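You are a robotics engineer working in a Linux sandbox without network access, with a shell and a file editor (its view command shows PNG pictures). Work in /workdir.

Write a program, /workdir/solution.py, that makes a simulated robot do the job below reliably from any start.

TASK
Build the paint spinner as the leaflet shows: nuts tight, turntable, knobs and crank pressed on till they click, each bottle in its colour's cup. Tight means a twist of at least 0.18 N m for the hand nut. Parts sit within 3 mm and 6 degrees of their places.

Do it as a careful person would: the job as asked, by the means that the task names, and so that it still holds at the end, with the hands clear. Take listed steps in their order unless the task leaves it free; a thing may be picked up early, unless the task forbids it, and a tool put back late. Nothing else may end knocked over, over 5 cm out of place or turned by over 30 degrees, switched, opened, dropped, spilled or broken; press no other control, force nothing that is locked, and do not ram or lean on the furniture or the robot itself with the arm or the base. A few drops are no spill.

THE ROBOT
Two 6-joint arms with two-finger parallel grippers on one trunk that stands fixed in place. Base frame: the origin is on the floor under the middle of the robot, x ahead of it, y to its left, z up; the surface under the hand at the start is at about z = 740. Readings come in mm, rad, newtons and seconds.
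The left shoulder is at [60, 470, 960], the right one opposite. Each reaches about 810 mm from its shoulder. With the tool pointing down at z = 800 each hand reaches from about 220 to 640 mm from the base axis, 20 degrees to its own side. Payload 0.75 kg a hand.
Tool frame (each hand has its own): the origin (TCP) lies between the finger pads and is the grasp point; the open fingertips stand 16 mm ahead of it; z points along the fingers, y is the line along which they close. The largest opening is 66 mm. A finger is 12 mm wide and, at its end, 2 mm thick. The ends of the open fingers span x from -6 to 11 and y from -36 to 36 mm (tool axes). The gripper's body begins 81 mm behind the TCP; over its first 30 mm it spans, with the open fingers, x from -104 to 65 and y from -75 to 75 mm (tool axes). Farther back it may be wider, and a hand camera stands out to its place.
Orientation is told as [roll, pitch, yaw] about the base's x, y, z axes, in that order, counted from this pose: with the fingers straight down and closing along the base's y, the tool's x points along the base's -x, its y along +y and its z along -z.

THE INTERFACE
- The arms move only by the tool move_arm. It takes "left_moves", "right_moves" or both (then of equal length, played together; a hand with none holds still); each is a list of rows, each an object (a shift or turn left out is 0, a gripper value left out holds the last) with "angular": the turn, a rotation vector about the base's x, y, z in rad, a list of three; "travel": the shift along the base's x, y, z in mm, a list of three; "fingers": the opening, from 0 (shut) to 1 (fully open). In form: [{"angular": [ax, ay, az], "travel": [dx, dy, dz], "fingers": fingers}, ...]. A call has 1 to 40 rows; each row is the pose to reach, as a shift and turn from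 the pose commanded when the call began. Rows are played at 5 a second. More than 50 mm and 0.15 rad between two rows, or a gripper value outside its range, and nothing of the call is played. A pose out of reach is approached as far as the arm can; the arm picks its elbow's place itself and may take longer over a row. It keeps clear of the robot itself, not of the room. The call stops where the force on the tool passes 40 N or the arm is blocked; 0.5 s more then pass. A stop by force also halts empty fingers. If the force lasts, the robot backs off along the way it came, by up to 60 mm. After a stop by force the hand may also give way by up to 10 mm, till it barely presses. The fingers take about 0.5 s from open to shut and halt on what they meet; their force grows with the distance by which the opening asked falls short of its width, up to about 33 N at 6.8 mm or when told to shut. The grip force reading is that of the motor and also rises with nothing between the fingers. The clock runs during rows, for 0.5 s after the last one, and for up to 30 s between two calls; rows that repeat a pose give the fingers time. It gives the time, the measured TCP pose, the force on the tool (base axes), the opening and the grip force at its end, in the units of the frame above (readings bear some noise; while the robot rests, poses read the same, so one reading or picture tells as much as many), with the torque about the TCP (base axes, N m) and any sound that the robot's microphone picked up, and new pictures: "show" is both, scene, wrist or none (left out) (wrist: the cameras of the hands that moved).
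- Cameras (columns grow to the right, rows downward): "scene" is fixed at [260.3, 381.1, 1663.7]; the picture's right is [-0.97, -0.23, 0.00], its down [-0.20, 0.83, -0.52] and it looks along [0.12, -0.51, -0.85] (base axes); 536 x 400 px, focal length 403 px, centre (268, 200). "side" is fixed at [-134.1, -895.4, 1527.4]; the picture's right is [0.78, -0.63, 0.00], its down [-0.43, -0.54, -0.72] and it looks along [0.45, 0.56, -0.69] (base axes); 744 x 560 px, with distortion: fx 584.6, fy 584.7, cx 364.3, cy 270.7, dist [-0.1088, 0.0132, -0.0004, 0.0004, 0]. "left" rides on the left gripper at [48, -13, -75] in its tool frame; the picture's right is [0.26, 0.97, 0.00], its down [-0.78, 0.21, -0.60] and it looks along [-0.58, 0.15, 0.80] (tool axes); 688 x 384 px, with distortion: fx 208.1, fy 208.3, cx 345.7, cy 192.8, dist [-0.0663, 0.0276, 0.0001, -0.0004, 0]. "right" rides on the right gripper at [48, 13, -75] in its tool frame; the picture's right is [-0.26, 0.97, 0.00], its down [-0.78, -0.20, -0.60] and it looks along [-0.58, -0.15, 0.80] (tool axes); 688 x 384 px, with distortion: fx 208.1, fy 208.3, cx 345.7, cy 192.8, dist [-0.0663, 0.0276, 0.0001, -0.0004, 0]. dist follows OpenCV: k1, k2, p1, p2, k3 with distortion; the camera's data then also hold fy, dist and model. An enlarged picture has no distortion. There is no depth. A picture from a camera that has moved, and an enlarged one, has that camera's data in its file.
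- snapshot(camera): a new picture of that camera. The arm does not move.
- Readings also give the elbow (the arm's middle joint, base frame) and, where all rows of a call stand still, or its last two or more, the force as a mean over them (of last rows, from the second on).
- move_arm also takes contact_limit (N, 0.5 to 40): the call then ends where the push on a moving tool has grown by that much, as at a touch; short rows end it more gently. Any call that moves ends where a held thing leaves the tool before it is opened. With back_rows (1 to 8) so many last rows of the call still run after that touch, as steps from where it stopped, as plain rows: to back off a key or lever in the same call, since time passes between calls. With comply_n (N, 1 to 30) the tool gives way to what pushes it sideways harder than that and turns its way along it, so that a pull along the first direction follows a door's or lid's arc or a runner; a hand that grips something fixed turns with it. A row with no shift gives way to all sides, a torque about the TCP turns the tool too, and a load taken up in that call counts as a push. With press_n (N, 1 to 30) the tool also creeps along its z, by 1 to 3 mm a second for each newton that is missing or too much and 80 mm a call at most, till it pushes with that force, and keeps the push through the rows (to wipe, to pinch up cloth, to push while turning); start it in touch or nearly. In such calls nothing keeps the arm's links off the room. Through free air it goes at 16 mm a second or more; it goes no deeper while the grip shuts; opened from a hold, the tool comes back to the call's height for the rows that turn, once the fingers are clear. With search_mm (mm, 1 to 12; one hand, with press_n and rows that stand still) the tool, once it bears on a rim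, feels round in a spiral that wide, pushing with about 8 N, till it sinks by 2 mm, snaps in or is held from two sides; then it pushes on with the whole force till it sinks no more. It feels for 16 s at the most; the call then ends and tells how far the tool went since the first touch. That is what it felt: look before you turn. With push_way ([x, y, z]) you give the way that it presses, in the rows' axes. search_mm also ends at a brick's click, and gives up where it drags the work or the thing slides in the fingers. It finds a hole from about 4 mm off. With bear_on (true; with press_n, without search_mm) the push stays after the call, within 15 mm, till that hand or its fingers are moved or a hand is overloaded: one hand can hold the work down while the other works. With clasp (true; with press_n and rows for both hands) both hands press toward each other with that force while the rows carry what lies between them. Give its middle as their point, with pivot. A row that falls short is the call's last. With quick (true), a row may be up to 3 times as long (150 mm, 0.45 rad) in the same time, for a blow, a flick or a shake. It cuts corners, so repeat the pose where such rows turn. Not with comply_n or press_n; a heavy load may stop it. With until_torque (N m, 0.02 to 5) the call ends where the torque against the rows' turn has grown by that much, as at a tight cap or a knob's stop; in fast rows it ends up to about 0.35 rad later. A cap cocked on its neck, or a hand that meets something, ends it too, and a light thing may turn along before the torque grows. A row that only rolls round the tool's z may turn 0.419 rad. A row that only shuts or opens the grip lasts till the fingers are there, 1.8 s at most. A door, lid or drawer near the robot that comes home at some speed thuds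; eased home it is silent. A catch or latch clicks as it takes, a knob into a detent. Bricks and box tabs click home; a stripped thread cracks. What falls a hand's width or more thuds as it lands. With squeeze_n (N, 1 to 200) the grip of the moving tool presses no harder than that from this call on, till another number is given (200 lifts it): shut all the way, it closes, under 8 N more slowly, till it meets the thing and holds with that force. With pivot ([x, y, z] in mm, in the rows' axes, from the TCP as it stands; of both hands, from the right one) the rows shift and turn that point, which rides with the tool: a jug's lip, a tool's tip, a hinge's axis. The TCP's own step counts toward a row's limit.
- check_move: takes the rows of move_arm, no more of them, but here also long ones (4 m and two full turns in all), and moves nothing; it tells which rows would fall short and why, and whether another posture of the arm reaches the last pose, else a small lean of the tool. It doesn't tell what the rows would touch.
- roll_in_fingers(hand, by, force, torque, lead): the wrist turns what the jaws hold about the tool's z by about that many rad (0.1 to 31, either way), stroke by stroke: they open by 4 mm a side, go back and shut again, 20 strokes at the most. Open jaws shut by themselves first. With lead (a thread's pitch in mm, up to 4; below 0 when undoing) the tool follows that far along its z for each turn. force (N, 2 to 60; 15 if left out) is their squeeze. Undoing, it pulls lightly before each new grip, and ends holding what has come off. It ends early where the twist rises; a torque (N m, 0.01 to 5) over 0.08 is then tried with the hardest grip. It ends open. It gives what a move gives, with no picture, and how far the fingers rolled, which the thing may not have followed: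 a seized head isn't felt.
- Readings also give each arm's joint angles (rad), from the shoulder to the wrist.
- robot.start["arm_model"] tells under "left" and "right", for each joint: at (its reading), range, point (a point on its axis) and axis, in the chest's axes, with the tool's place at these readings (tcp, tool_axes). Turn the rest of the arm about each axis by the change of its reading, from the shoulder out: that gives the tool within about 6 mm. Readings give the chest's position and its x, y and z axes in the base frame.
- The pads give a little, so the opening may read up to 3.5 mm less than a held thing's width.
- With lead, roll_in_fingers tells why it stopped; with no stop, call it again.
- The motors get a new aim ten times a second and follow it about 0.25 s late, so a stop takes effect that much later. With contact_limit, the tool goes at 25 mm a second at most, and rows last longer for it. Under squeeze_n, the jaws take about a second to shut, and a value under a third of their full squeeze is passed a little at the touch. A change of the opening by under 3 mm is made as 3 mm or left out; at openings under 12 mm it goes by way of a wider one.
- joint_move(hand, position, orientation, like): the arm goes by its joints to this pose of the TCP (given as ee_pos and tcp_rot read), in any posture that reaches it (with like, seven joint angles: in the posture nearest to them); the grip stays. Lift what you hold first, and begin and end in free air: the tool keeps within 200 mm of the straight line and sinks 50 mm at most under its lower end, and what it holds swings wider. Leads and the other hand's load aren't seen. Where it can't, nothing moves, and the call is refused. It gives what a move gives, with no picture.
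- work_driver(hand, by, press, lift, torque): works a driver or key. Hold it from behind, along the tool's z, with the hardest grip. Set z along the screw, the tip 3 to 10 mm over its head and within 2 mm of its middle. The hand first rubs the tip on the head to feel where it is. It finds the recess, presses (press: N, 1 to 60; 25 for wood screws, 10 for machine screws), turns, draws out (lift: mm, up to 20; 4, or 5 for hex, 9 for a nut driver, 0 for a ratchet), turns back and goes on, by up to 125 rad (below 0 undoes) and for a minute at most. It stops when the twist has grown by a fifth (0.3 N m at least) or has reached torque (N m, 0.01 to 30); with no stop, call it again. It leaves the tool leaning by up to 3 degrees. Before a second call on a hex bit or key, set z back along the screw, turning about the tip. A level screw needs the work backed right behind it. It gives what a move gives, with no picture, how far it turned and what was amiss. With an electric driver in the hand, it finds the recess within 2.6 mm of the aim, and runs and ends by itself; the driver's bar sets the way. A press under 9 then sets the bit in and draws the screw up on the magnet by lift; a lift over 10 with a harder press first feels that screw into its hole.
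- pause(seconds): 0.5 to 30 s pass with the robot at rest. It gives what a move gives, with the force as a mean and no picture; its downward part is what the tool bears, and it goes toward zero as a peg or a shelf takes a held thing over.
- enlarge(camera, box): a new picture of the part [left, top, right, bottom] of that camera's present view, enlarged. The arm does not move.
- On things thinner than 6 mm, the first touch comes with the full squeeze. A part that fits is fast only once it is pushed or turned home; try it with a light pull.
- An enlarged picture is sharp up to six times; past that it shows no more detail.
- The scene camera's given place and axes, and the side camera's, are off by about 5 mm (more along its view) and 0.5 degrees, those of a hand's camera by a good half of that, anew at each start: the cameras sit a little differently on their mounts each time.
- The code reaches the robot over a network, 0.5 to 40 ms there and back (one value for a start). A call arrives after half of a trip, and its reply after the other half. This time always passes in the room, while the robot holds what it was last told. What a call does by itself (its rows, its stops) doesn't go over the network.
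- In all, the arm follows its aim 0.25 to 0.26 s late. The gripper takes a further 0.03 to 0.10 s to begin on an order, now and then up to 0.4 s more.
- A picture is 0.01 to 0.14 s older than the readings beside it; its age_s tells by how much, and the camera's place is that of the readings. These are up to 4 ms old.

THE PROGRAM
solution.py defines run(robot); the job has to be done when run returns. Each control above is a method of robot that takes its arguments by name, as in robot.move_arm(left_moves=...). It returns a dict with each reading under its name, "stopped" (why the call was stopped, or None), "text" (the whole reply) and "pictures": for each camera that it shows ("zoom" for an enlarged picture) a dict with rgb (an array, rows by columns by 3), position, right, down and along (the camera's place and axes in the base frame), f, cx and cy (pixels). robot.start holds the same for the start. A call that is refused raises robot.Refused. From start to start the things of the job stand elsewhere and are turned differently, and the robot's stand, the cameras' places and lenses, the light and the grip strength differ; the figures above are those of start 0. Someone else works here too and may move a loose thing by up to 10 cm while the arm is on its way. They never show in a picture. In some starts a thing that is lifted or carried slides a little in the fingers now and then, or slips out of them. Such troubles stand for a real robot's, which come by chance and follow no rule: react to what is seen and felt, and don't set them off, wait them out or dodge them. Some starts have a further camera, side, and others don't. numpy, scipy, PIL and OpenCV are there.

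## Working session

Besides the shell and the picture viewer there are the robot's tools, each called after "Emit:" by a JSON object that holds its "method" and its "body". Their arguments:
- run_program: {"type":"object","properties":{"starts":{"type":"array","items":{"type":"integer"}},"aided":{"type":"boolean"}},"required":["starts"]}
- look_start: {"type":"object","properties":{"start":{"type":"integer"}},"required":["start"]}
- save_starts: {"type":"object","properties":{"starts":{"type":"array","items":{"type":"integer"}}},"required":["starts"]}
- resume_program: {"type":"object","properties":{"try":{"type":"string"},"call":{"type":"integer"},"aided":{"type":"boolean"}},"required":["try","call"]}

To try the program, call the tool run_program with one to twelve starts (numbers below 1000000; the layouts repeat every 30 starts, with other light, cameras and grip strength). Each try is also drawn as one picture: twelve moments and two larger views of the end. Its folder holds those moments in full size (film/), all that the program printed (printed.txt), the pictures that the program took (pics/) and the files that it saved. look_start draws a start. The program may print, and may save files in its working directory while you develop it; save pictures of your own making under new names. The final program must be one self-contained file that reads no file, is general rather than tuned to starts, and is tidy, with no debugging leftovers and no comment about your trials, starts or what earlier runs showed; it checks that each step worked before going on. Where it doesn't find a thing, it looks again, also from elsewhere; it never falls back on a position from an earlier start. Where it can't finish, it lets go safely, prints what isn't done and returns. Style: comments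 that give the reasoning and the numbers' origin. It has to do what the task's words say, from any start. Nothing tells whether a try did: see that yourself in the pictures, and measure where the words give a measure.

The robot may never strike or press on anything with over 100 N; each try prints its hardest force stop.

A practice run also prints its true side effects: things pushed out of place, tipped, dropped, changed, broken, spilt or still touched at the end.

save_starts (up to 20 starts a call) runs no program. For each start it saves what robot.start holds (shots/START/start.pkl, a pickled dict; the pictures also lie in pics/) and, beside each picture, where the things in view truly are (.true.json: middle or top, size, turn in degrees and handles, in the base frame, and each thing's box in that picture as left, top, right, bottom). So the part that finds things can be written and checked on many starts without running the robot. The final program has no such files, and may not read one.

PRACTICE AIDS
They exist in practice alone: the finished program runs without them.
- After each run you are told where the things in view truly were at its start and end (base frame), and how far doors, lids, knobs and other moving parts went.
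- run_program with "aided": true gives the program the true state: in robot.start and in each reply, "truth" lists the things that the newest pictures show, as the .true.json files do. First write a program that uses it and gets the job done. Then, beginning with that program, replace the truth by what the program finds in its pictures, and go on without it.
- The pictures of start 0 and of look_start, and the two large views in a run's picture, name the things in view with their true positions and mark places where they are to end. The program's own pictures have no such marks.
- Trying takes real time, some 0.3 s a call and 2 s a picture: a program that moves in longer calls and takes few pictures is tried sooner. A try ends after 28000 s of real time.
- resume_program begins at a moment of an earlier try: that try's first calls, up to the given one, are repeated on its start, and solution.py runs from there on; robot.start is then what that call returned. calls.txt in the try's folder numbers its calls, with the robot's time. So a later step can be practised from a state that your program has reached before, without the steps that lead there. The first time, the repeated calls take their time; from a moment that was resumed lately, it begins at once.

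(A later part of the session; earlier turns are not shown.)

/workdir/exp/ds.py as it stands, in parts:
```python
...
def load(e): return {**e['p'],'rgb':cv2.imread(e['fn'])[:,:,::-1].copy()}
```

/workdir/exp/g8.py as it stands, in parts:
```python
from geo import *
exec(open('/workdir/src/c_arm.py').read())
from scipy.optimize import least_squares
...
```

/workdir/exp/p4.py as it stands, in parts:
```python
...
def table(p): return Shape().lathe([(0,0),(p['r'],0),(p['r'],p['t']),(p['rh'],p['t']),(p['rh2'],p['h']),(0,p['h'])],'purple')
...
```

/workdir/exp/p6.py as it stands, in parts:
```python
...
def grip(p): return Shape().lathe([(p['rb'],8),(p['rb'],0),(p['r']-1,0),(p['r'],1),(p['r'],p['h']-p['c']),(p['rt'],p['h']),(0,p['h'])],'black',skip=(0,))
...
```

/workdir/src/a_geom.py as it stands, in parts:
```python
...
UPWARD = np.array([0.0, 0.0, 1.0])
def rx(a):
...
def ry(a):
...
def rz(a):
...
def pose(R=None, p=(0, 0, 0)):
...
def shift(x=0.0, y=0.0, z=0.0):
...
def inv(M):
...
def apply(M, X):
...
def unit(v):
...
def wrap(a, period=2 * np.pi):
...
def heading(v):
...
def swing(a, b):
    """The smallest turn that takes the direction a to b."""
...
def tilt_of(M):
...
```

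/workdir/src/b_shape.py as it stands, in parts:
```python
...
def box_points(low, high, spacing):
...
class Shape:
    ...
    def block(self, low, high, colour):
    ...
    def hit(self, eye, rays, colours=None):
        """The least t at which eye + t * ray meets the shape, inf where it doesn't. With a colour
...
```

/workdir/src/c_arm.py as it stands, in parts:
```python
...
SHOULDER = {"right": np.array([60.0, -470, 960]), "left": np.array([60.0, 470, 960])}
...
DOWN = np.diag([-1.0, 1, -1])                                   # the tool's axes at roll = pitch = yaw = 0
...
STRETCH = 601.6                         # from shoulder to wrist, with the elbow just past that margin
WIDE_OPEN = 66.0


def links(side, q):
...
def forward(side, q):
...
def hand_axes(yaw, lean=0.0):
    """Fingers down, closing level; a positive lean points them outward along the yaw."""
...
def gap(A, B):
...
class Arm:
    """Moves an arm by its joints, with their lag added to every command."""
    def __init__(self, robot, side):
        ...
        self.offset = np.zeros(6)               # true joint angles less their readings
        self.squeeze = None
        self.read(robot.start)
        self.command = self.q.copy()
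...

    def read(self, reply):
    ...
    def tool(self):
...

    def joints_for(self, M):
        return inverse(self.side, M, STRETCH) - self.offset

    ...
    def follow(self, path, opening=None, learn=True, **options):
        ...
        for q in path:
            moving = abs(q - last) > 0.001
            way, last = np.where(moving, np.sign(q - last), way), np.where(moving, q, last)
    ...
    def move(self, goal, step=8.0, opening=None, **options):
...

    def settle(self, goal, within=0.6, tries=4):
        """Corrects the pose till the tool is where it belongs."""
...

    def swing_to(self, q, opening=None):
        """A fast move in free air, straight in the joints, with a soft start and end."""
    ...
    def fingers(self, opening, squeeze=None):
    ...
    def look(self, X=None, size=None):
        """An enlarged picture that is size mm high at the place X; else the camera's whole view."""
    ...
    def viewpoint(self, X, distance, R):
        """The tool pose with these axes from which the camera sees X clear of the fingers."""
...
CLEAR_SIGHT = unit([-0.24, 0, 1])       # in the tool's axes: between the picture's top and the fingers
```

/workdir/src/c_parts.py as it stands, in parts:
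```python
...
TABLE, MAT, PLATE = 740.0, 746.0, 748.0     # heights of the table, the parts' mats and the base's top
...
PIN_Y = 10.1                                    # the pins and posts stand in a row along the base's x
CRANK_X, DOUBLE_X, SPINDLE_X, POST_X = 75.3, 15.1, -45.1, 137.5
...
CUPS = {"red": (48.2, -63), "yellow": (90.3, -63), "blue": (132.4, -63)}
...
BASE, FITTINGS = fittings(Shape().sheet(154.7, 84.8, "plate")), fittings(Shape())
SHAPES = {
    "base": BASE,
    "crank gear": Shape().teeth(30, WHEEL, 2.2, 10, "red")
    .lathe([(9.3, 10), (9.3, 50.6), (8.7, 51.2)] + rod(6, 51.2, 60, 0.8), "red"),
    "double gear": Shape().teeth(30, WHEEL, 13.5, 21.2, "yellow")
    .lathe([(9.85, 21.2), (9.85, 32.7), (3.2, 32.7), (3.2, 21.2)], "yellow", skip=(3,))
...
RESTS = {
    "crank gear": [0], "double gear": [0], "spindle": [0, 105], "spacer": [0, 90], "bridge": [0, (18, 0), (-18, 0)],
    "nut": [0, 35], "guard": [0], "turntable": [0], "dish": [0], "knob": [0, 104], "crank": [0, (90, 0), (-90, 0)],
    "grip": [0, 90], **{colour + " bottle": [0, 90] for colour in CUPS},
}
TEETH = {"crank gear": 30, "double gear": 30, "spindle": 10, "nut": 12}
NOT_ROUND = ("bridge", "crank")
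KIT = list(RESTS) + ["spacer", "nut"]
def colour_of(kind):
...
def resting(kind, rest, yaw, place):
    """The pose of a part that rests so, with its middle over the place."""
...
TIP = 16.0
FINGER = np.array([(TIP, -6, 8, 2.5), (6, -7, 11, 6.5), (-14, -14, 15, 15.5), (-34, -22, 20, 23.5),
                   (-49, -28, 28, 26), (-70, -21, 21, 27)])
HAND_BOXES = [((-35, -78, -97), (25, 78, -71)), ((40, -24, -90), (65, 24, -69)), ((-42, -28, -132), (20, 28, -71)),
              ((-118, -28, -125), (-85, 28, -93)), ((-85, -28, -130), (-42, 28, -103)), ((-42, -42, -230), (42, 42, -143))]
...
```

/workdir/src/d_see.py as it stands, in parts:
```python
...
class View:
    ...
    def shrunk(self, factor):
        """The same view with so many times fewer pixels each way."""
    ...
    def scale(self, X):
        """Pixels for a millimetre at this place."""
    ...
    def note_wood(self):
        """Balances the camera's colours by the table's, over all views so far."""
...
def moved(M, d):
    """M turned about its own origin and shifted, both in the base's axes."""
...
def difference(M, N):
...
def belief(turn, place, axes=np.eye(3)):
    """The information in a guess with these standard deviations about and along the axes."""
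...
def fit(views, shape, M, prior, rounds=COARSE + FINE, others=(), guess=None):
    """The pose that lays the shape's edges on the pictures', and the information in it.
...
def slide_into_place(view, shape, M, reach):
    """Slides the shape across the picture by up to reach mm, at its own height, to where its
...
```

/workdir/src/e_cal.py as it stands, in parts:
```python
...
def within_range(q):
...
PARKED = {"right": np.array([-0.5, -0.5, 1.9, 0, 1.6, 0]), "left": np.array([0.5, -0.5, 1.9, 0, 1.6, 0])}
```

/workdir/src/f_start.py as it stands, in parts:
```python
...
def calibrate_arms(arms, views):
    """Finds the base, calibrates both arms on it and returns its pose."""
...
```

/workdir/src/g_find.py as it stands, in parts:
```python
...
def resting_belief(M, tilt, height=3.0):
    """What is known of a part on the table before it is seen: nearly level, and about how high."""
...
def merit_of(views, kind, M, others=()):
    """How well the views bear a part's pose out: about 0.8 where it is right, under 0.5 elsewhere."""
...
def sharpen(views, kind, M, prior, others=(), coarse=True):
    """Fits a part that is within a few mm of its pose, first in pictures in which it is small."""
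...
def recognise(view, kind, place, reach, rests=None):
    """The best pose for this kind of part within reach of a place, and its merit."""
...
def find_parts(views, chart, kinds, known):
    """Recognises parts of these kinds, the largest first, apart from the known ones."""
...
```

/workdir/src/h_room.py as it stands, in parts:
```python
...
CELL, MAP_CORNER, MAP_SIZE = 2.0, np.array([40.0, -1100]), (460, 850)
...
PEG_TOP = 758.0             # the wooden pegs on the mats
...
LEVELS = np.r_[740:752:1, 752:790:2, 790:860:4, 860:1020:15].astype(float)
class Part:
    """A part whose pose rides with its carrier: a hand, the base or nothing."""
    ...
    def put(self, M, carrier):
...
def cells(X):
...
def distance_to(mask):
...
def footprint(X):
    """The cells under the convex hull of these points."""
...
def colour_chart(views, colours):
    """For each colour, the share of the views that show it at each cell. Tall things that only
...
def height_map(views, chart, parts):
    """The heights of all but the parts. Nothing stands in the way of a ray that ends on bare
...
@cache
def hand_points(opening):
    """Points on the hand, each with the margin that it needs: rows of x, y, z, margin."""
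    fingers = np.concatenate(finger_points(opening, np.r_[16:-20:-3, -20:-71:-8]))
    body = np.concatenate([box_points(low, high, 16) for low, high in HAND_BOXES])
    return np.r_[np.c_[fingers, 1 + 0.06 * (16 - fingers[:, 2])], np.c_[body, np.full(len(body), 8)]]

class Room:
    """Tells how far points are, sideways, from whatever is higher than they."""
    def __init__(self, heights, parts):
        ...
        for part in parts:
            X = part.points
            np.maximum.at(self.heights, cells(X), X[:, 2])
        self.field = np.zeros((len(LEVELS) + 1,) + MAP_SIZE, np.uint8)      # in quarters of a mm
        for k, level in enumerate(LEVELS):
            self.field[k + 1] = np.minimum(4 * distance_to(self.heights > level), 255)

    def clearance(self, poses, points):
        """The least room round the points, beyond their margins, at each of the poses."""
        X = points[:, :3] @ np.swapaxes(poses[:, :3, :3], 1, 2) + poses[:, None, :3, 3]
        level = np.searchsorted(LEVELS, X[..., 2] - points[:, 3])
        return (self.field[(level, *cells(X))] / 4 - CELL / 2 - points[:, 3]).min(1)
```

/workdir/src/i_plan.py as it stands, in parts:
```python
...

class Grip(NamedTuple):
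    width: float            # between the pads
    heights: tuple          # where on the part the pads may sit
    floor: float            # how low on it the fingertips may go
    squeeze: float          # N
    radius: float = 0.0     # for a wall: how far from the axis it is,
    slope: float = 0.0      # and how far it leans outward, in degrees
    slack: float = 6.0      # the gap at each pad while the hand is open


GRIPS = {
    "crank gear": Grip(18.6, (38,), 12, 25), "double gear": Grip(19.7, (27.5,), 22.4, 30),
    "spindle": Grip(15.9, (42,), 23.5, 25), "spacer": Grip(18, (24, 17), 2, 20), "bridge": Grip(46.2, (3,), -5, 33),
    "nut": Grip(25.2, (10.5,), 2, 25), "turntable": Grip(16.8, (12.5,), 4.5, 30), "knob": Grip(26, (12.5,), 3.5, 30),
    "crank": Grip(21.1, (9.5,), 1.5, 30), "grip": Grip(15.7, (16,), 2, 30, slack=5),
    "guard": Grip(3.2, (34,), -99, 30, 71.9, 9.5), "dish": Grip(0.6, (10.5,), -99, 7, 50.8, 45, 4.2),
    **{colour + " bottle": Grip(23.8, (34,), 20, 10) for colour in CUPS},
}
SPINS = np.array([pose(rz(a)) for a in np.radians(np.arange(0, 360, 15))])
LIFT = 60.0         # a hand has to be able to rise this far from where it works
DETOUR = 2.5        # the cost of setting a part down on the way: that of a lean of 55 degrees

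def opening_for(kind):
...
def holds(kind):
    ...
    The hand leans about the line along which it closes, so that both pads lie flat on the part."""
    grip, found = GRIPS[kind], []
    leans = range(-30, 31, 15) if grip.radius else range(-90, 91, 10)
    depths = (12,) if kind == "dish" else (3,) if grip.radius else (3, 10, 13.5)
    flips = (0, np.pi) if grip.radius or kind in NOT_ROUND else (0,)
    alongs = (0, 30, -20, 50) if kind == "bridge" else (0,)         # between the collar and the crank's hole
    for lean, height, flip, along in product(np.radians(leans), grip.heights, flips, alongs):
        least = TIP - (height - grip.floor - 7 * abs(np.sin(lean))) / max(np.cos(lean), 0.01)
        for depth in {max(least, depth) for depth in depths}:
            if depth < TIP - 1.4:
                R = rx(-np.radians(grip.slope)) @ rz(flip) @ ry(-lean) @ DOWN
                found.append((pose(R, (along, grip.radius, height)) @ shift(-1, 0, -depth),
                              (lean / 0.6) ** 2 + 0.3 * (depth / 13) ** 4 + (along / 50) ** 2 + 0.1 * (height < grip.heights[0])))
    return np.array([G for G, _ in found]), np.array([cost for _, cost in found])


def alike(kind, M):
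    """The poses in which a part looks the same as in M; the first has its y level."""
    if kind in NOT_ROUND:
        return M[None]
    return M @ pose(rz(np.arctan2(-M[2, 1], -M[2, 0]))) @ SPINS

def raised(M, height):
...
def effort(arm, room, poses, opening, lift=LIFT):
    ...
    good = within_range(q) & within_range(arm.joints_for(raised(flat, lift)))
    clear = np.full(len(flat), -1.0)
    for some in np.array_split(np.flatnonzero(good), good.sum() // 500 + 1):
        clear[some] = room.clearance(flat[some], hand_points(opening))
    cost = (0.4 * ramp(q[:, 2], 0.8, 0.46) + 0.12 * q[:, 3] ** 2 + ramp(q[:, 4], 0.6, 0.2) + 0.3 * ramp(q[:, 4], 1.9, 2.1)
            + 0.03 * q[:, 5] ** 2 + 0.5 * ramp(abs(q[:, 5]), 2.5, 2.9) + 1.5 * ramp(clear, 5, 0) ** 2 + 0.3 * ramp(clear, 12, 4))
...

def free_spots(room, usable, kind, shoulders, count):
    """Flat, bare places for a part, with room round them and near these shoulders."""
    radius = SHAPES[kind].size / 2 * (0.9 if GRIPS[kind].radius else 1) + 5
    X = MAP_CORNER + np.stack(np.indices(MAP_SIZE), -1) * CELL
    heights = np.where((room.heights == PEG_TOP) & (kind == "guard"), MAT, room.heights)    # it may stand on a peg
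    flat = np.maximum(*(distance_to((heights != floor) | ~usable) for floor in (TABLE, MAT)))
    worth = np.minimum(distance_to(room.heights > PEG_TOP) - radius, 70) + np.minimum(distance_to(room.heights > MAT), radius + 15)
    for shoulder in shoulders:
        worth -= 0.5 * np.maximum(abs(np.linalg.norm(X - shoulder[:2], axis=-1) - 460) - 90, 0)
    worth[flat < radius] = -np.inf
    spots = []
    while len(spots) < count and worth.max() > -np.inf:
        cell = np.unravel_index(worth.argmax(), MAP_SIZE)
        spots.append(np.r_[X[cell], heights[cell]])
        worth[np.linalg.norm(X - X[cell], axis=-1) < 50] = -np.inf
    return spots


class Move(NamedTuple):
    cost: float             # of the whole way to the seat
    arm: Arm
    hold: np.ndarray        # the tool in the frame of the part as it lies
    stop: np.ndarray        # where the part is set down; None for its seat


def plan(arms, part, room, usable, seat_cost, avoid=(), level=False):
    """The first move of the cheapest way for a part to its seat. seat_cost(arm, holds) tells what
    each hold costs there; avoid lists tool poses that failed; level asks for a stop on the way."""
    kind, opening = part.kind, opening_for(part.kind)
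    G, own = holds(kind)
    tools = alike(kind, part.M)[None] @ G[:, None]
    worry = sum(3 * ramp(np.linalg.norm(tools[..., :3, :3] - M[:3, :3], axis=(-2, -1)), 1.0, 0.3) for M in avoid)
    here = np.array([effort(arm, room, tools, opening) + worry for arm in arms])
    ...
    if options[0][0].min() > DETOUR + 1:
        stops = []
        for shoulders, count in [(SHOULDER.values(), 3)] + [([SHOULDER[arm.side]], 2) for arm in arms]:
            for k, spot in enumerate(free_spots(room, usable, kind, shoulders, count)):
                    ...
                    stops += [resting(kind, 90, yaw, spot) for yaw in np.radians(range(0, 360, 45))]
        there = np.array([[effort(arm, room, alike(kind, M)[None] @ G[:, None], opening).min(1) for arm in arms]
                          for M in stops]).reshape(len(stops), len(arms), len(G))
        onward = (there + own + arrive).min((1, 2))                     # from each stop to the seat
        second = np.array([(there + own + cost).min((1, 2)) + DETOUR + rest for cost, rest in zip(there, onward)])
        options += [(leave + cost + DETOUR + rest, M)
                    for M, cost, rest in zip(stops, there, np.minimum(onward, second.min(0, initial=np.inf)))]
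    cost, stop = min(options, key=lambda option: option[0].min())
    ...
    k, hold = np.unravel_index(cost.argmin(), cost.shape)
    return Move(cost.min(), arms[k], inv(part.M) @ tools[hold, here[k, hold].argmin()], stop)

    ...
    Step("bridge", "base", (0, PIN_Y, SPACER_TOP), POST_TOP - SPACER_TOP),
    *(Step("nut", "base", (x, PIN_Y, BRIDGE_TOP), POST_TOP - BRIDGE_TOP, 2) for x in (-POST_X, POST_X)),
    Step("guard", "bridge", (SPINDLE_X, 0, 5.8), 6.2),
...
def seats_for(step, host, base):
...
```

```bash
cd /workdir && python3 - <<'E'
p='/workdir/src/i_plan.py';s=open(p).read()
a=s.index('class Grip');b=s.index('SPINS =')
s=s[:a]+'''class Grip(NamedTuple):
    width: float            # between the pads
    heights: tuple          # where on the part the pads may sit
    floor: float            # how low on it the fingertips may go while it stands
    squeeze: float          # N
    leans: int = 90         # how far the hand may lean from the part's axis, in degrees
    radius: float = 0.0     # for a wall: how far from the axis it is,
    slope: float = 0.0      # and how far it leans outward, in degrees
    slack: float = 6.0      # the gap at each pad while the hand is open


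GRIPS = {
    "crank gear": Grip(18.6, (38,), 12, 25, 60), "double gear": Grip(19.7, (27.5,), 22.2, 30, 60),
    "spindle": Grip(15.9, (42,), 23.5, 25, 120), "spacer": Grip(18, (24, 17), 2, 20, 130),
    "bridge": Grip(46.2, (2.9,), -5, 33, 40, slack=4.5), "nut": Grip(25.2, (10.5,), 2, 25, 60),
    "turntable": Grip(16.8, (12.5,), 4.5, 30, 60), "knob": Grip(26, (12.5,), 3.5, 30, 100),
    "crank": Grip(21.1, (9.5,), 1.5, 30, 60), "grip": Grip(15.7, (16,), 2, 30, 130, slack=5),
    "guard": Grip(3.2, (34,), -99, 30, 60, 71.9, 9.5), "dish": Grip(0.6, (10.5,), -99, 7, 30, 50.8, 45, 4.2),
    **{colour + " bottle": Grip(23.8, (34,), 2, 10, 130) for colour in CUPS},
}
'''+s[b:]
a=s.index('    leans = range');b=s.index('def alike')
s=s[:a]+'''    depths = (12,) if kind == "dish" else (3,) if grip.radius else (3, 10, 12.5, 14.3)
    flips = (0, np.pi) if grip.radius or kind in NOT_ROUND else (0,)
    alongs = (0, 30, -20, 50) if kind == "bridge" else (0,)         # between the collar and the crank's hole
    for lean, height, flip, along in product(np.radians(range(-grip.leans, grip.leans + 1, 10)), grip.heights, flips, alongs):
        least = TIP - (height - grip.floor - 7 * abs(np.sin(lean))) / np.cos(lean) if abs(lean) < 1.3 else 0
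        for depth in {max(least, depth) for depth in depths}:
            if depth < TIP - 1.4:
                R = rx(-np.radians(grip.slope)) @ rz(flip) @ ry(-lean) @ DOWN
                cost = min((lean / 0.6) ** 2, 2 + abs(lean)) + 0.3 * (depth / 12.5) ** 6 + (along / 50) ** 2
                found.append((pose(R, (along, grip.radius, height)) @ shift(-1, 0, -depth),
                              cost + 0.1 * (height < grip.heights[0])))
    return np.array([G for G, _ in found]), np.array([cost for _, cost in found])


'''+s[b:]
s=s.replace('''    clear = np.full(len(flat), -1.0)
    for some in np.array_split(np.flatnonzero(good), good.sum() // 500 + 1):
        clear[some] = room.clearance(flat[some], hand_points(opening))
''','''    clear = np.where(good, 0.0, -1.0)
    for points in (hand_points(opening)[::17], hand_points(opening)):       # a few points rule most poses out
        for some in np.array_split(np.flatnonzero(clear >= 0), good.sum() // 500 + 1):
            clear[some] = room.clearance(flat[some], points)
''')
a=s.index('def free_spots');b=s.index('class Move')
s=s[:a]+'''def free_spots(room, usable, kind, shoulders, count):
    """Flat, bare places for a part, with room round them and near these shoulders."""
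    radius = SHAPES[kind].size / 2 * (0.9 if GRIPS[kind].radius else 1) + 5
    X = MAP_CORNER + np.stack(np.indices(MAP_SIZE), -1) * CELL
    heights = np.where((room.heights == PEG_TOP) & (kind == "guard"), MAT, room.heights)    # it may stand on a peg
    flat = np.maximum(*(distance_to((heights != floor) | ~usable) for floor in (TABLE, MAT)))
    worth = np.minimum(distance_to(room.heights > PEG_TOP) - radius, 70) + np.minimum(distance_to(room.heights > MAT), radius + 15)
    for shoulder in shoulders:
        worth -= 0.5 * np.maximum(abs(np.linalg.norm(X - shoulder[:2], axis=-1) - 460) - 90, 0)
    worth[flat < radius] = -np.inf
    spots = []
    while len(spots) < count and worth.max() > -np.inf:
        cell = np.unravel_index(worth.argmax(), MAP_SIZE)
        spots.append(np.r_[X[cell], heights[cell]])
        worth[np.linalg.norm(X - X[cell], axis=-1) < 50] = -np.inf
    return spots


def stops_for(part, M, room, usable):
    """Poses in which a part can be set down on its way."""
    kind, stops = part.kind, []
    if kind == "bridge" and tilt_of(M) < 0.12:                      # back on its rails, turned end for end
        stops.append(M @ pose(rz(np.pi)))
    for shoulders, count in [(SHOULDER.values(), 3)] + [([shoulder], 2) for shoulder in SHOULDER.values()]:
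        for k, spot in enumerate(free_spots(room, usable, kind, shoulders, count)):
            stops += [resting(kind, 0, yaw, spot) for yaw in np.radians(range(0, 360, 30 if kind in NOT_ROUND else 360))]
            if tilt_of(M) > 1 and 90 in RESTS[kind] and k == 0:
                stops += [resting(kind, 90, yaw, spot) for yaw in np.radians(range(0, 360, 45))]
    return stops


'''+s[b:]
s=s.replace('''    tools = alike(kind, part.M)[None] @ G[:, None]
''','''    X = part.points
    lowest = X[X[:, 2] < X[:, 2].min() + 1]
    floor = np.median(np.minimum(room.heights[cells(lowest)], MAT))     # surer than the part's height in a picture
    M = raised(part.M, max(floor - X[:, 2].min(), 0) + (kind == "bridge") * 1.5)
    tools = alike(kind, M)[None] @ G[:, None]
''')
s=s.replace("- M[:3, :3], axis=(-2, -1)), 1.0, 0.3) for M in avoid)","- N[:3, :3], axis=(-2, -1)), 1.0, 0.3) for N in avoid)")
a=s.index('        stops = []\n        for shoulders');b=s.index('        there = np.array')
s=s[:a]+'        stops = stops_for(part, M, room, usable)\n'+s[b:]
s=s.replace('''effort(arm, room, alike(kind, M)[None] @ G[:, None], opening).min(1) for arm in arms]
                          for M in stops])''','''effort(arm, room, alike(kind, N)[None] @ G[:, None], opening).min(1) for arm in arms]
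                          for N in stops])''')
s=s.replace('''rest, M)
                    for M, cost, rest in zip''','''rest, N)
                    for N, cost, rest in zip''')
s=s.replace("inv(part.M) @ tools[hold,","inv(M) @ tools[hold,")
s=s.replace("POST_TOP - BRIDGE_TOP, 2) for","POST_TOP - BRIDGE_TOP, 1) for")
open(p,'w').write(s)
p='/workdir/src/h_room.py';s=open(p).read()
s=s.replace('''    body = np.concatenate([box_points(low, high, 16) for low, high in HAND_BOXES])
    return np.r_[np.c_[fingers, 1 + 0.06 * (16 - fingers[:, 2])], np.c_[body, np.full(len(body), 8)]]''','''    body = [with_margin(box_points(low, high, spacing), spacing / 2)
            for (low, high), spacing in zip(HAND_BOXES, (14, 9, 18, 14, 18, 20))]
    return np.concatenate([with_margin(fingers, 1 + 0.05 * (TIP - fingers[:, 2]))] + body)''')
s=s.replace('''@cache
def hand_points''','''def with_margin(X, margin):
    return np.c_[X, np.broadcast_to(margin, len(X))]


@cache
def hand_points''')
s=s.replace("level = np.searchsorted(LEVELS, X[..., 2] - points[:, 3])","level = np.searchsorted(LEVELS, X[..., 2] - points[:, 3] + 1)     # the fingertips may just touch the table")
open(p,'w').write(s)
p='/workdir/src/c_arm.py';s=open(p).read()
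s=s.replace("        self.squeeze = None\n","        self.squeeze = self.load = None\n")
s=s.replace('''    def joints_for(self, M):''','''    M = tool                                    # as the carrier of a part

    def joints_for(self, M):''')
s=s.replace("moving = abs(q - last) > 0.001","moving = abs(q - last) > LEAST_TURN")
s=s.replace("WIDE_OPEN = 66.0\n","WIDE_OPEN = 66.0\nLEAST_TURN = np.array([0.5, 1, 1, 2, 2, 2]) / 1000     # smaller turns are lost in the readings' noise\n")
a=s.index('    def settle');b=s.index('    def swing_to')
s=s[:a]+'''    def approach(self, goal, back, within=0.45, tries=4):
        """Comes to a pose from the offset back, and does so again till it isn't beside it. The
        joints stick, so small corrections fail, but the same approach twice ends alike."""
        for k in range(tries):
            if k or gap(self.tool, goal)[0] > np.linalg.norm(back) + 3:
                self.move(moved(goal, np.r_[0, 0, 0, back]), 12)
            self.move(goal, 4)
            miss = difference(self.tool, goal)
            if np.linalg.norm(np.cross(miss[3:], unit(back))) < within and np.linalg.norm(miss[:3]) < within / 80:
                break

'''+s[b:]
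open(p,'w').write(s)
E
(python3 exp/t2.py 0 3 13 18 21 23 > /tmp/o1.txt 2>/dev/null &) ; sleep 1; python3 exp/t2.py 11 20 7 9 27 2>&1 | grep -v Warn; sleep 12; cat /tmp/o1.txt
```

```text
  lean=np.degrees(np.arccos(-m.hold[2,2]));txt+=' %s%.0f'%(m.arm.side[0],lean)+('[%.1f]'%m.cost if leg==0 else '')
   20 spacer [884. 204. 757.] tilt 73 low 744.0 leave inf arrive 0.1 spots 3
      pick r:noIK | l:noIK
   9 crank [ 251. -548.  753.] tilt 6 low 740.8 leave inf arrive 0.2 spots 3
      pick r:72 ik, clear -8.0 lean 55 at [-35. -78. -97.] world [ 166. -640.  789.] H 840 | l:noIK
   3 blue bottle [ 563. -499.  783.] tilt 0 low 745.4 leave 0.0 arrive inf spots 3
      seat r:247 ik, clear -2.2 lean 30 at [ 18.  18. -28.] world [ 656. -257.  810.] H 798 | l:noIK
```

```bash
cd /workdir && python3 - <<'E'
p='/workdir/src/i_plan.py';s=open(p).read()
a=s.index('    grip, found = GRIPS[kind], []');b=s.index('def alike')
s=s[:a]+'''    grip, found = GRIPS[kind], []
    depths = (12,) if kind == "dish" else (3,) if grip.radius else (3, 10, 12.5, 14.3)
    turns = (0, 180) if grip.radius or kind in NOT_ROUND else (0,)
    # Each site: how far along the part, how high, the floor there, the hand's turn, and a cost.
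    sites = [(0, height, grip.floor, turn, 0.1 * k) for k, height in enumerate(grip.heights) for turn in turns]
    if kind == "bridge":            # anywhere between the collar and the crank's hole
        sites += [(along, *site[1:4], (along / 50) ** 2) for along in (30, -20, 50) for site in sites]
    if kind == "crank":             # above its arm, the hub can be held from any side
        sites += [(0, 13, 9.3, turn, 1) for turn in range(30, 360, 30)]
    for (along, height, floor, turn, cost), lean in product(sites, np.radians(range(-grip.leans, grip.leans + 1, 10))):
        least = TIP - (height - floor - 7 * abs(np.sin(lean))) / np.cos(lean) if abs(lean) < 1.3 else 0
        for depth in {max(least, depth) for depth in depths}:
            if depth < TIP - 1.4:
                R = rx(-np.radians(grip.slope)) @ rz(np.radians(turn)) @ ry(-lean) @ DOWN
                found.append((pose(R, (along, grip.radius, height)) @ shift(-1, 0, -depth),
                              cost + min((lean / 0.6) ** 2, 2 + abs(lean)) + 0.3 * (depth / 12.5) ** 6))
    return np.array([G for G, _ in found]), np.array([cost for _, cost in found])


'''+s[b:]
open(p,'w').write(s)
E
cat > src/j_bench.py <<'E'


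# ---------------------------------------------------------------------------------------------
# The work bench: what is known of it, looking, and moving the hands over it.
# ---------------------------------------------------------------------------------------------

GOOD_FIT = 0.5


class Bench:
    def __init__(self, robot):
        self.robot = robot
        self.arms = self.right, self.left = Arm(robot, "right"), Arm(robot, "left")
        self.base = self.heights = self.usable = None
        self.parts = []

    def survey_views(self, aside=0.0):
        """Pictures of the whole work area, from above the leaflet's top. The parts lie within
        530 mm of the base to either side; the wall at the table's end is some 300 mm farther."""
        views = []
        for arm in self.arms:
            self.park(*(other for other in self.arms if other is not arm))
            rows = [y for y in self.base.M[1, 3] + aside + np.arange(-420, 430, 120) if (y < 0) == (arm is self.right)]
            for k, y in enumerate(rows):
                for x in (290, 450, 610)[::(-1) ** k]:
                    way = np.array([x, y, 0]) - SHOULDER[arm.side] * (1, 1, 0)
                    reach = np.linalg.norm(way)
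                    M = pose(hand_axes(heading(way), np.interp(reach, (250, 450, 560, 720), (-0.05, 0.05, 0.25, 0.35))),
                             SHOULDER[arm.side] + way * min(560 / reach, 1) + (0, 0, 60))
                    arm.swing_to(arm.joints_for(M), WIDE_OPEN)
                    sight = arm.tool @ arm.mount[:, 3]
                    views.append(arm.look(sight[:3] + 370 * arm.tool[:3, :3] @ CLEAR_SIGHT, 340))
                    views[-1].note_wood()
        return views

    def survey(self):
        """Calibrates the arms, finds all parts and maps the table."""
        high_views, views = [], []
        self.base = Part("base", calibrate_arms(self.arms, high_views))
        for aside in (0, 60):
            views += self.survey_views(aside)
            chart = colour_chart(views, {colour_of(kind) for kind in KIT} | {"wood", "mat"})
            self.parts = find_parts(views, chart, KIT, [self.base])
            if len(self.parts) == len(KIT):
                break
        self.heights = height_map(views + high_views, chart, self.things())
        self.usable = footprint(np.concatenate([part.points for part in self.things()]))    # surely on the table
        for part in self.parts:
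            if part.kind == "bridge":
                self.usable &= ~footprint(part.points)                                     # it hides its rails

    def things(self, *without):
        return [part for part in [self.base] + self.parts if part not in without]

    def room(self, *without):
        return Room(self.heights, self.things(*without, *(arm.load for arm in self.arms)))

    def in_front(self, part):
        """The shapes and poses of what may hide this part."""
        return [(other.shape, other.M) for other in self.things(part)
                if np.linalg.norm(other.middle - part.middle) < (other.shape.size + part.shape.size) / 2 + 90]

    def see(self, views, part, prior, reach=0):
        """Fits a part to these views, from up to reach mm off. Keeps the fit if it is good."""
        others, M = self.in_front(part), part.M
        if reach:
            pixels_a_mm = np.clip(40 / part.shape.size, 0.6, 1.5)
            M = slide_into_place(views[0].shrunk(int(round(views[0].scale(part.middle) / pixels_a_mm))), part.shape, M, reach)[1]
        M = sharpen(views, part.kind, M, prior, others)[0]
        merit = merit_of(views, part.kind, M, others)
        if merit > GOOD_FIT:
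            part.put(M, part.carrier)
        return merit

    def moving_points(self, arm, opening=None):
        """Points on the hand and on what it holds, in the tool's frame."""
        points = hand_points(round(max(arm.width, opening or 0)))
        if arm.load is None:
            return points
        X = arm.load.shape.points
        return np.r_[points, with_margin(apply(arm.load.local, X[::len(X) // 600 + 1]), 2)]

    def travel(self, arm, goal, opening=None):
        """Takes the hand straight up, across and straight down to a pose, as low as there is room."""
        room, points, start = self.room(), self.moving_points(arm, opening), arm.tool
        droop = min(4 + gap(start, goal)[0] / 20, 14)       # a long move keeps less well to its way
        routes = []
        for rise, pull in product((0, 12, 30, 55, 85, 120, 170, 230), (0, 0.25)):
            top = max(start[2, 3], goal[2, 3]) + rise
            ends = [raised(M, top - M[2, 3]) for M in (start, goal)]
            inner = [moved(M, np.r_[0, 0, 0, (SHOULDER[arm.side] - M[:3, 3]) * (pull, pull, 0)]) for M in ends]
            corners = [arm.joints_for(M) for M in ([ends[0], *inner, ends[1]] if pull else ends)]
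            path = np.concatenate([np.linspace(a, b, int(abs(b - a).max() / 0.025) + 2) for a, b in zip(corners, corners[1:])])
            clear = room.clearance(np.array([raised(forward(arm.side, q), -droop) for q in path]), points).min()
            routes.append((min(clear, droop), ends, corners))
            if clear >= droop:
                break
        _, ends, corners = max(routes, key=lambda route: route[0])
        if ends[0][2, 3] > start[2, 3] + 1:
            arm.move(ends[0], 20)
        for q in corners[1:]:
            arm.swing_to(q, opening)
        if ends[1][2, 3] > goal[2, 3] + 1:
            arm.move(goal, 20)

    def park(self, *arms):
        for arm in arms:
            M = forward(arm.side, PARKED[arm.side])
            if gap(arm.tool, M)[0] > 60:
                if self.heights is None:
                    arm.swing_to(PARKED[arm.side])
                else:
                    self.travel(arm, M)

    def use(self, arm):
        self.park(*(other for other in self.arms if other is not arm))
        return arm

    def nearer_arm(self, X):
        reach = [np.linalg.norm((X - SHOULDER[arm.side])[:2]) for arm in self.arms]
        return self.right if reach[0] < max(reach[1], 620) else self.left

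    def look_from_above(self, arm, X, distance, yaws=(0, 0.6, -0.6, 1.2, -1.2), leans=(0.2, 0, 0.45, -0.2, 0.7)):
        """Takes the camera to the first of these viewpoints on X that the arm can reach."""
        room, bearing = self.room(), heading(X - SHOULDER[arm.side])
        poses = np.array([arm.viewpoint(X, distance + farther, hand_axes(bearing + yaw, lean))
                          for farther in (0, 50, 120) for yaw in yaws for lean in leans])
        good = within_range(arm.joints_for(poses)) & (room.clearance(raised(poses, -15), hand_points(WIDE_OPEN)) > 10)
        self.travel(arm, poses[good.argmax() if good.any() else -1], None if arm.load else WIDE_OPEN)

    def inspect(self, part):
        """Measures a loose part from close by. Tells whether it is still there."""
        arm = self.use(self.nearer_arm(part.middle))
        self.look_from_above(arm, part.middle, 165 + part.shape.size / 3)
        view = arm.look(part.middle, 1.1 * part.shape.size + 45)
        merit = self.see([view], part, resting_belief(part.M, 0.12), 15)
        if merit < 0.65:
            other, M = recognise(view, part.kind, part.middle, 20)
            if other > max(merit, GOOD_FIT):
                merit = other
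                part.put(M, None)
        if merit < GOOD_FIT:
            return False
        # A slight tilt can't be told from none in one picture, and most parts stand or lie level.
        axis = part.M[:3, 2]
        level = unit(axis * (1, 1, 0)) if abs(axis[2]) < 0.5 else UPWARD
        M = pose(swing(axis, level) @ part.M[:3, :3], part.M[:3, 3])
        M = moved(M, np.r_[0, 0, 0, part.middle - apply(M, part.shape.middle)])
        M = sharpen([view], part.kind, M, resting_belief(M, 0.004), self.in_front(part))[0]
        if merit_of([view], part.kind, M, self.in_front(part)) > merit - 0.04:
            part.put(M, None)
        return True
E
cat > src/k_hands.py <<'E'


# ---------------------------------------------------------------------------------------------
# Taking parts, setting them down and fitting them.
# ---------------------------------------------------------------------------------------------

class Mishap(Exception):
    """A move that went wrong, after which the step can be tried again."""


def way_out(tool):
    """The direction in which the open fingers slide off a part: as near to upward as their pads allow."""
    return unit(UPWARD - tool[:3, 1] * tool[2, 1])


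def offset(M, d):
    return shift(*d) @ M


class Builder(Bench):
    def __init__(self, robot):
        super().__init__(robot)
        self.fitted = {}

    def take(self, arm, part, hold):
        """Picks a part up and measures how it sits in the hand."""
        grip, opening = GRIPS[part.kind], opening_for(part.kind)
        out = way_out(part.M @ hold)
        self.travel(self.use(arm), offset(part.M @ hold, 35 * out), opening)
        before = part.M
        view = arm.look(part.middle, 1.1 * part.shape.size + 35)
        if self.see([view], part, resting_belief(part.M, 0.01 if part.shape.size < 80 else 0.03), 14) < GOOD_FIT:
            raise Mishap("isn't where it was")
        if part.kind not in NOT_ROUND:              # a round part's turn about its axis doesn't matter
            hold = pose(rz(-heading((inv(before) @ part.M)[:3, 0]))) @ hold
        goal = part.M @ hold
        arm.approach(offset(goal, 22 * out), 10 * out, within=1.0, tries=2)
        arm.move(goal, 5, learn=False)
        if (arm.tool - goal)[:3, 3] @ out > 3.5:
            arm.move(offset(goal, 35 * out), 10)
            raise Mishap("blocked the fingers")
        arm.fingers(0, grip.squeeze)
        if abs(arm.width - grip.width + 1) > 3:
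            arm.fingers(opening)
            arm.move(offset(goal, 35 * out), 10)
            raise Mishap("wasn't between the fingers")
        arm.load = part
        part.put(part.M, arm)
        arm.move(raised(arm.tool, 8), 4)
        arm.move(raised(arm.tool, 32), 10)
        self.check_load(arm)

    def check_load(self, arm):
        part = arm.load
        view = arm.look(part.middle, 1.1 * part.shape.size + 20)
        prior = belief((0.02, 0.04, 0.02), (2.5, 1.5, 2.5), arm.tool[:3, :3])
        if self.see([view], part, prior) < GOOD_FIT:
            raise Mishap("can't be seen in the hand")

    def let_go(self, arm, carrier):
        part, arm.load = arm.load, None
        part.put(part.M, carrier)
        arm.fingers(opening_for(part.kind))
        arm.move(offset(arm.tool, 25 * way_out(arm.tool)), 8)

    def sink(self, arm, goal, past=1.5):
        """Lowers the hand toward a pose in short stretches, which the soft joints turn into a push
        of 25 N at the most. Returns how far above the pose it ends."""
        height = arm.tool[2, 3] - goal[2, 3]
        while True:
            aim = max(height - 8, -past)
            arm.move(raised(goal, aim), 4, learn=False)
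            height = arm.tool[2, 3] - goal[2, 3]
            if aim == -past or height > aim + 3.5:
                return height

    def set_down(self, arm, M):
        part, room = arm.load, self.room()
        tools = alike(part.kind, M) @ inv(part.local)
        goal = tools[effort(arm, room, raised(tools, 2), opening_for(part.kind)).argmin()]
        self.travel(arm, raised(goal, 25))
        self.check_load(arm)
        self.sink(arm, goal, 6)
        self.let_go(arm, None)

    def sight_pose(self, arm, goal, X):
        """The nearest pose to one above the goal from which the camera sees the place X past the
        fingers and their load."""
        ring = X + 7 * np.array([(1, 0, 0), (0, 1, 0), (-1, 0, 0), (0, -1, 0), (0, 0, -1)])
        offsets = [np.r_[far * rz(a)[:2, 0], up] for far in (0, 20, 35, 50, 70, 90, 115) for up in (0, 20, 45)
                   for a in (np.radians(range(0, 360, 30)) if far else [0])]
        poses = np.array([offset(goal, d) for d in sorted(offsets, key=np.linalg.norm)])
        good = within_range(arm.joints_for(poses))
        good &= self.room().clearance(raised(poses, -4), self.moving_points(arm)) > 3
        fingers = finger_shape(arm.width)
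        near = [(part.shape, part.M) for part in self.things(arm.load)
                if part.carrier is self.base and np.linalg.norm(part.middle - X) < 130]
        best = []
        for M in poses[good]:
            camera = M @ arm.mount
            eye, seen = camera[:3, 3], apply(inv(camera), ring)
            rays, far = unit(ring - eye), np.linalg.norm(ring - eye, axis=1)
            shown = (abs(seen[:, :2]) < seen[:, 2:] * (1.2, 0.75)).all(1)
            for shape, N in [(fingers, M), (arm.load.shape, M @ arm.load.local)] + near:
                shown &= shape.hit(apply(inv(N), eye), rays @ N[:3, :3]) > far - 22
            best.append((shown.sum(), M))
            if shown.all():
                break
        return max(best, key=lambda b: b[0], default=(0, raised(goal, 45)))[1]

    def see_base(self, arm, X):
        """Measures the base anew, most exactly near the place X."""
        views, others = [arm.look(), arm.look(X, 70)], self.in_front(self.base)
        if self.see(views[:1], self.base, belief((0.005, 0.005, 0.03), (6, 6, 2.5))) < GOOD_FIT:
            M = fit(views[:1], BASE, self.base.M, belief((0.005, 0.005, 0.1), (15, 15, 3)), others=others)[0]
            if merit_of(views[:1], "base", M, others) < GOOD_FIT:
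                raise Mishap("lost sight of the base")
            self.base.put(M, None)
        prior = belief((0.003, 0.003, 0.004), (1.2, 1.2, 0.8))
        self.base.put(fit(views, FITTINGS, self.base.M, prior, (4, 4, 3, 2), others)[0], None)
        return views

    def meshing(self, arm, step, seat):
        """The seat, turned by under half a tooth so that the teeth fall between those of its mate."""
        mate = self.fitted["crank gear" if step.kind == "double gear" else "double gear"]
        self.see([arm.look(mate.middle, 125)], mate, belief((0.004, 0.004, 0.1), (0.4, 0.4, 0.4)))
        turn_of = lambda M: heading((inv(self.base.M) @ M)[:3, 0])
        wanted = np.pi / 10 - 3 * (turn_of(mate.M) - np.pi)
        return seat @ pose(rz(wrap(wanted - turn_of(seat), 2 * np.pi / TEETH[step.kind])))

    def bring_over(self, arm, step):
        """Takes the load to just above where it enters, by sight. Returns the tool's pose at the seat."""
        part, host = arm.load, self.fitted[step.host]
        seats = lambda: seats_for(step, host.M, self.base.M)
        choice = seat_costs(arm, self.room(), step, seats(), inv(part.local)[None])[0].argmin()
        goal = seats()[0][choice] @ inv(part.local)
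        X = apply(host.M, step.seat) + (0, 0, step.entry)
        if step.kind == "bridge":
            X = apply(self.base.M, (SPINDLE_X, PIN_Y, 60))
        self.travel(arm, self.sight_pose(arm, raised(goal, step.entry + 14), X))
        views = self.see_base(arm, X)
        if host is not self.base:
            self.see(views[1:], host, belief((0.01, 0.01, 0.1 if host.kind == "crank" else 0.01), (1, 1, 0.7)))
        self.check_load(arm)
        seat = seats()[0][choice]
        if step.kind in ("double gear", "spindle"):
            seat = self.meshing(arm, step, seat)
        goal = seat @ inv(part.local)
        clear = step.entry + 3 - (seat[2, 3] - apply(host.M, step.seat)[2])
        self.travel(arm, raised(goal, clear + 12 + OVER.get(step.kind, 0)))
        arm.approach(raised(goal, clear + OVER.get(step.kind, 0)), 10 * UPWARD)
        return goal, clear


OVER = {"bridge": 9.5, "guard": 18}     # these first pass loosely over the spindle
E
cat >> src/c_parts.py <<'E'


def finger_shape(opening):
    shape = Shape()
    for (z1, *_), (z0, low, high, thick) in zip(FINGER[:-1], FINGER[1:]):
        shape.block((low, opening / 2, z0), (high, opening / 2 + thick, z1), "black")
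        shape.block((low, -opening / 2 - thick, z0), (high, -opening / 2, z1), "black")
    return shape
E
echo "src/a_geom.py src/b_shape.py src/c_parts.py src/c_arm.py src/d_see.py src/e_cal.py src/f_start.py src/h_room.py src/g_find.py src/i_plan.py src/j_bench.py src/k_hands.py" > src/ORDER
cat exp/fake.py | head -60; cat runs/010_start1/calls.txt | head -5; ls runs/010_start1
```

```text
import sys;sys.path.insert(0,'/workdir')
from tr import *
exec(open('/workdir/solution.py').read())
class Fake:
    Refused=Exception
    def __init__(s,n):
        s.start=start(n);s.start['truth']=truth(n);s.M={h:pose(Rotation.from_euler('xyz',s.start[h+'_tcp_rot']).as_matrix()@DOWN,s.start[h+'_ee_pos']) for h in('left','right')};s.n=0;s.t=0
    def rep(s,cam=None):
        o=dict(s.start);o['stopped']=None
        for h,M in s.M.items(): o[h+'_ee_pos']=M[:3,3].tolist();o[h+'_tcp_rot']=Rotation.from_matrix(M[:3,:3]@DOWN).as_euler('xyz').tolist()
        o['pictures']={**o['pictures'],'zoom':o['pictures']['left']};return o
    def move_arm(s,**k):
        for h in s.M:
            if h+'_moves' in k: r=k[h+'_moves'][-1];s.M[h]=pose(rot(r['angular'])@s.M[h][:3,:3],s.M[h][:3,3]+r['travel']);s.t+=0.5+0.2*len(k[h+'_moves'])
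        return s.rep()
    def enlarge(s,**k): s.n+=1;return s.rep()
    snapshot=enlarge
import os;os.chdir('/tmp')
for n in (0,7,11,23): f=Fake(n);run(f);print(n,f.n,f.t)
1 4.8 s move_arm
2 7.5 s move_arm
3 7.5 s enlarge
4 9.9 s move_arm
5 9.9 s enlarge
cal.pkl
calls.txt
film
film.png
hand.pkl
log.pkl
pics
printed.txt
solution.py
```

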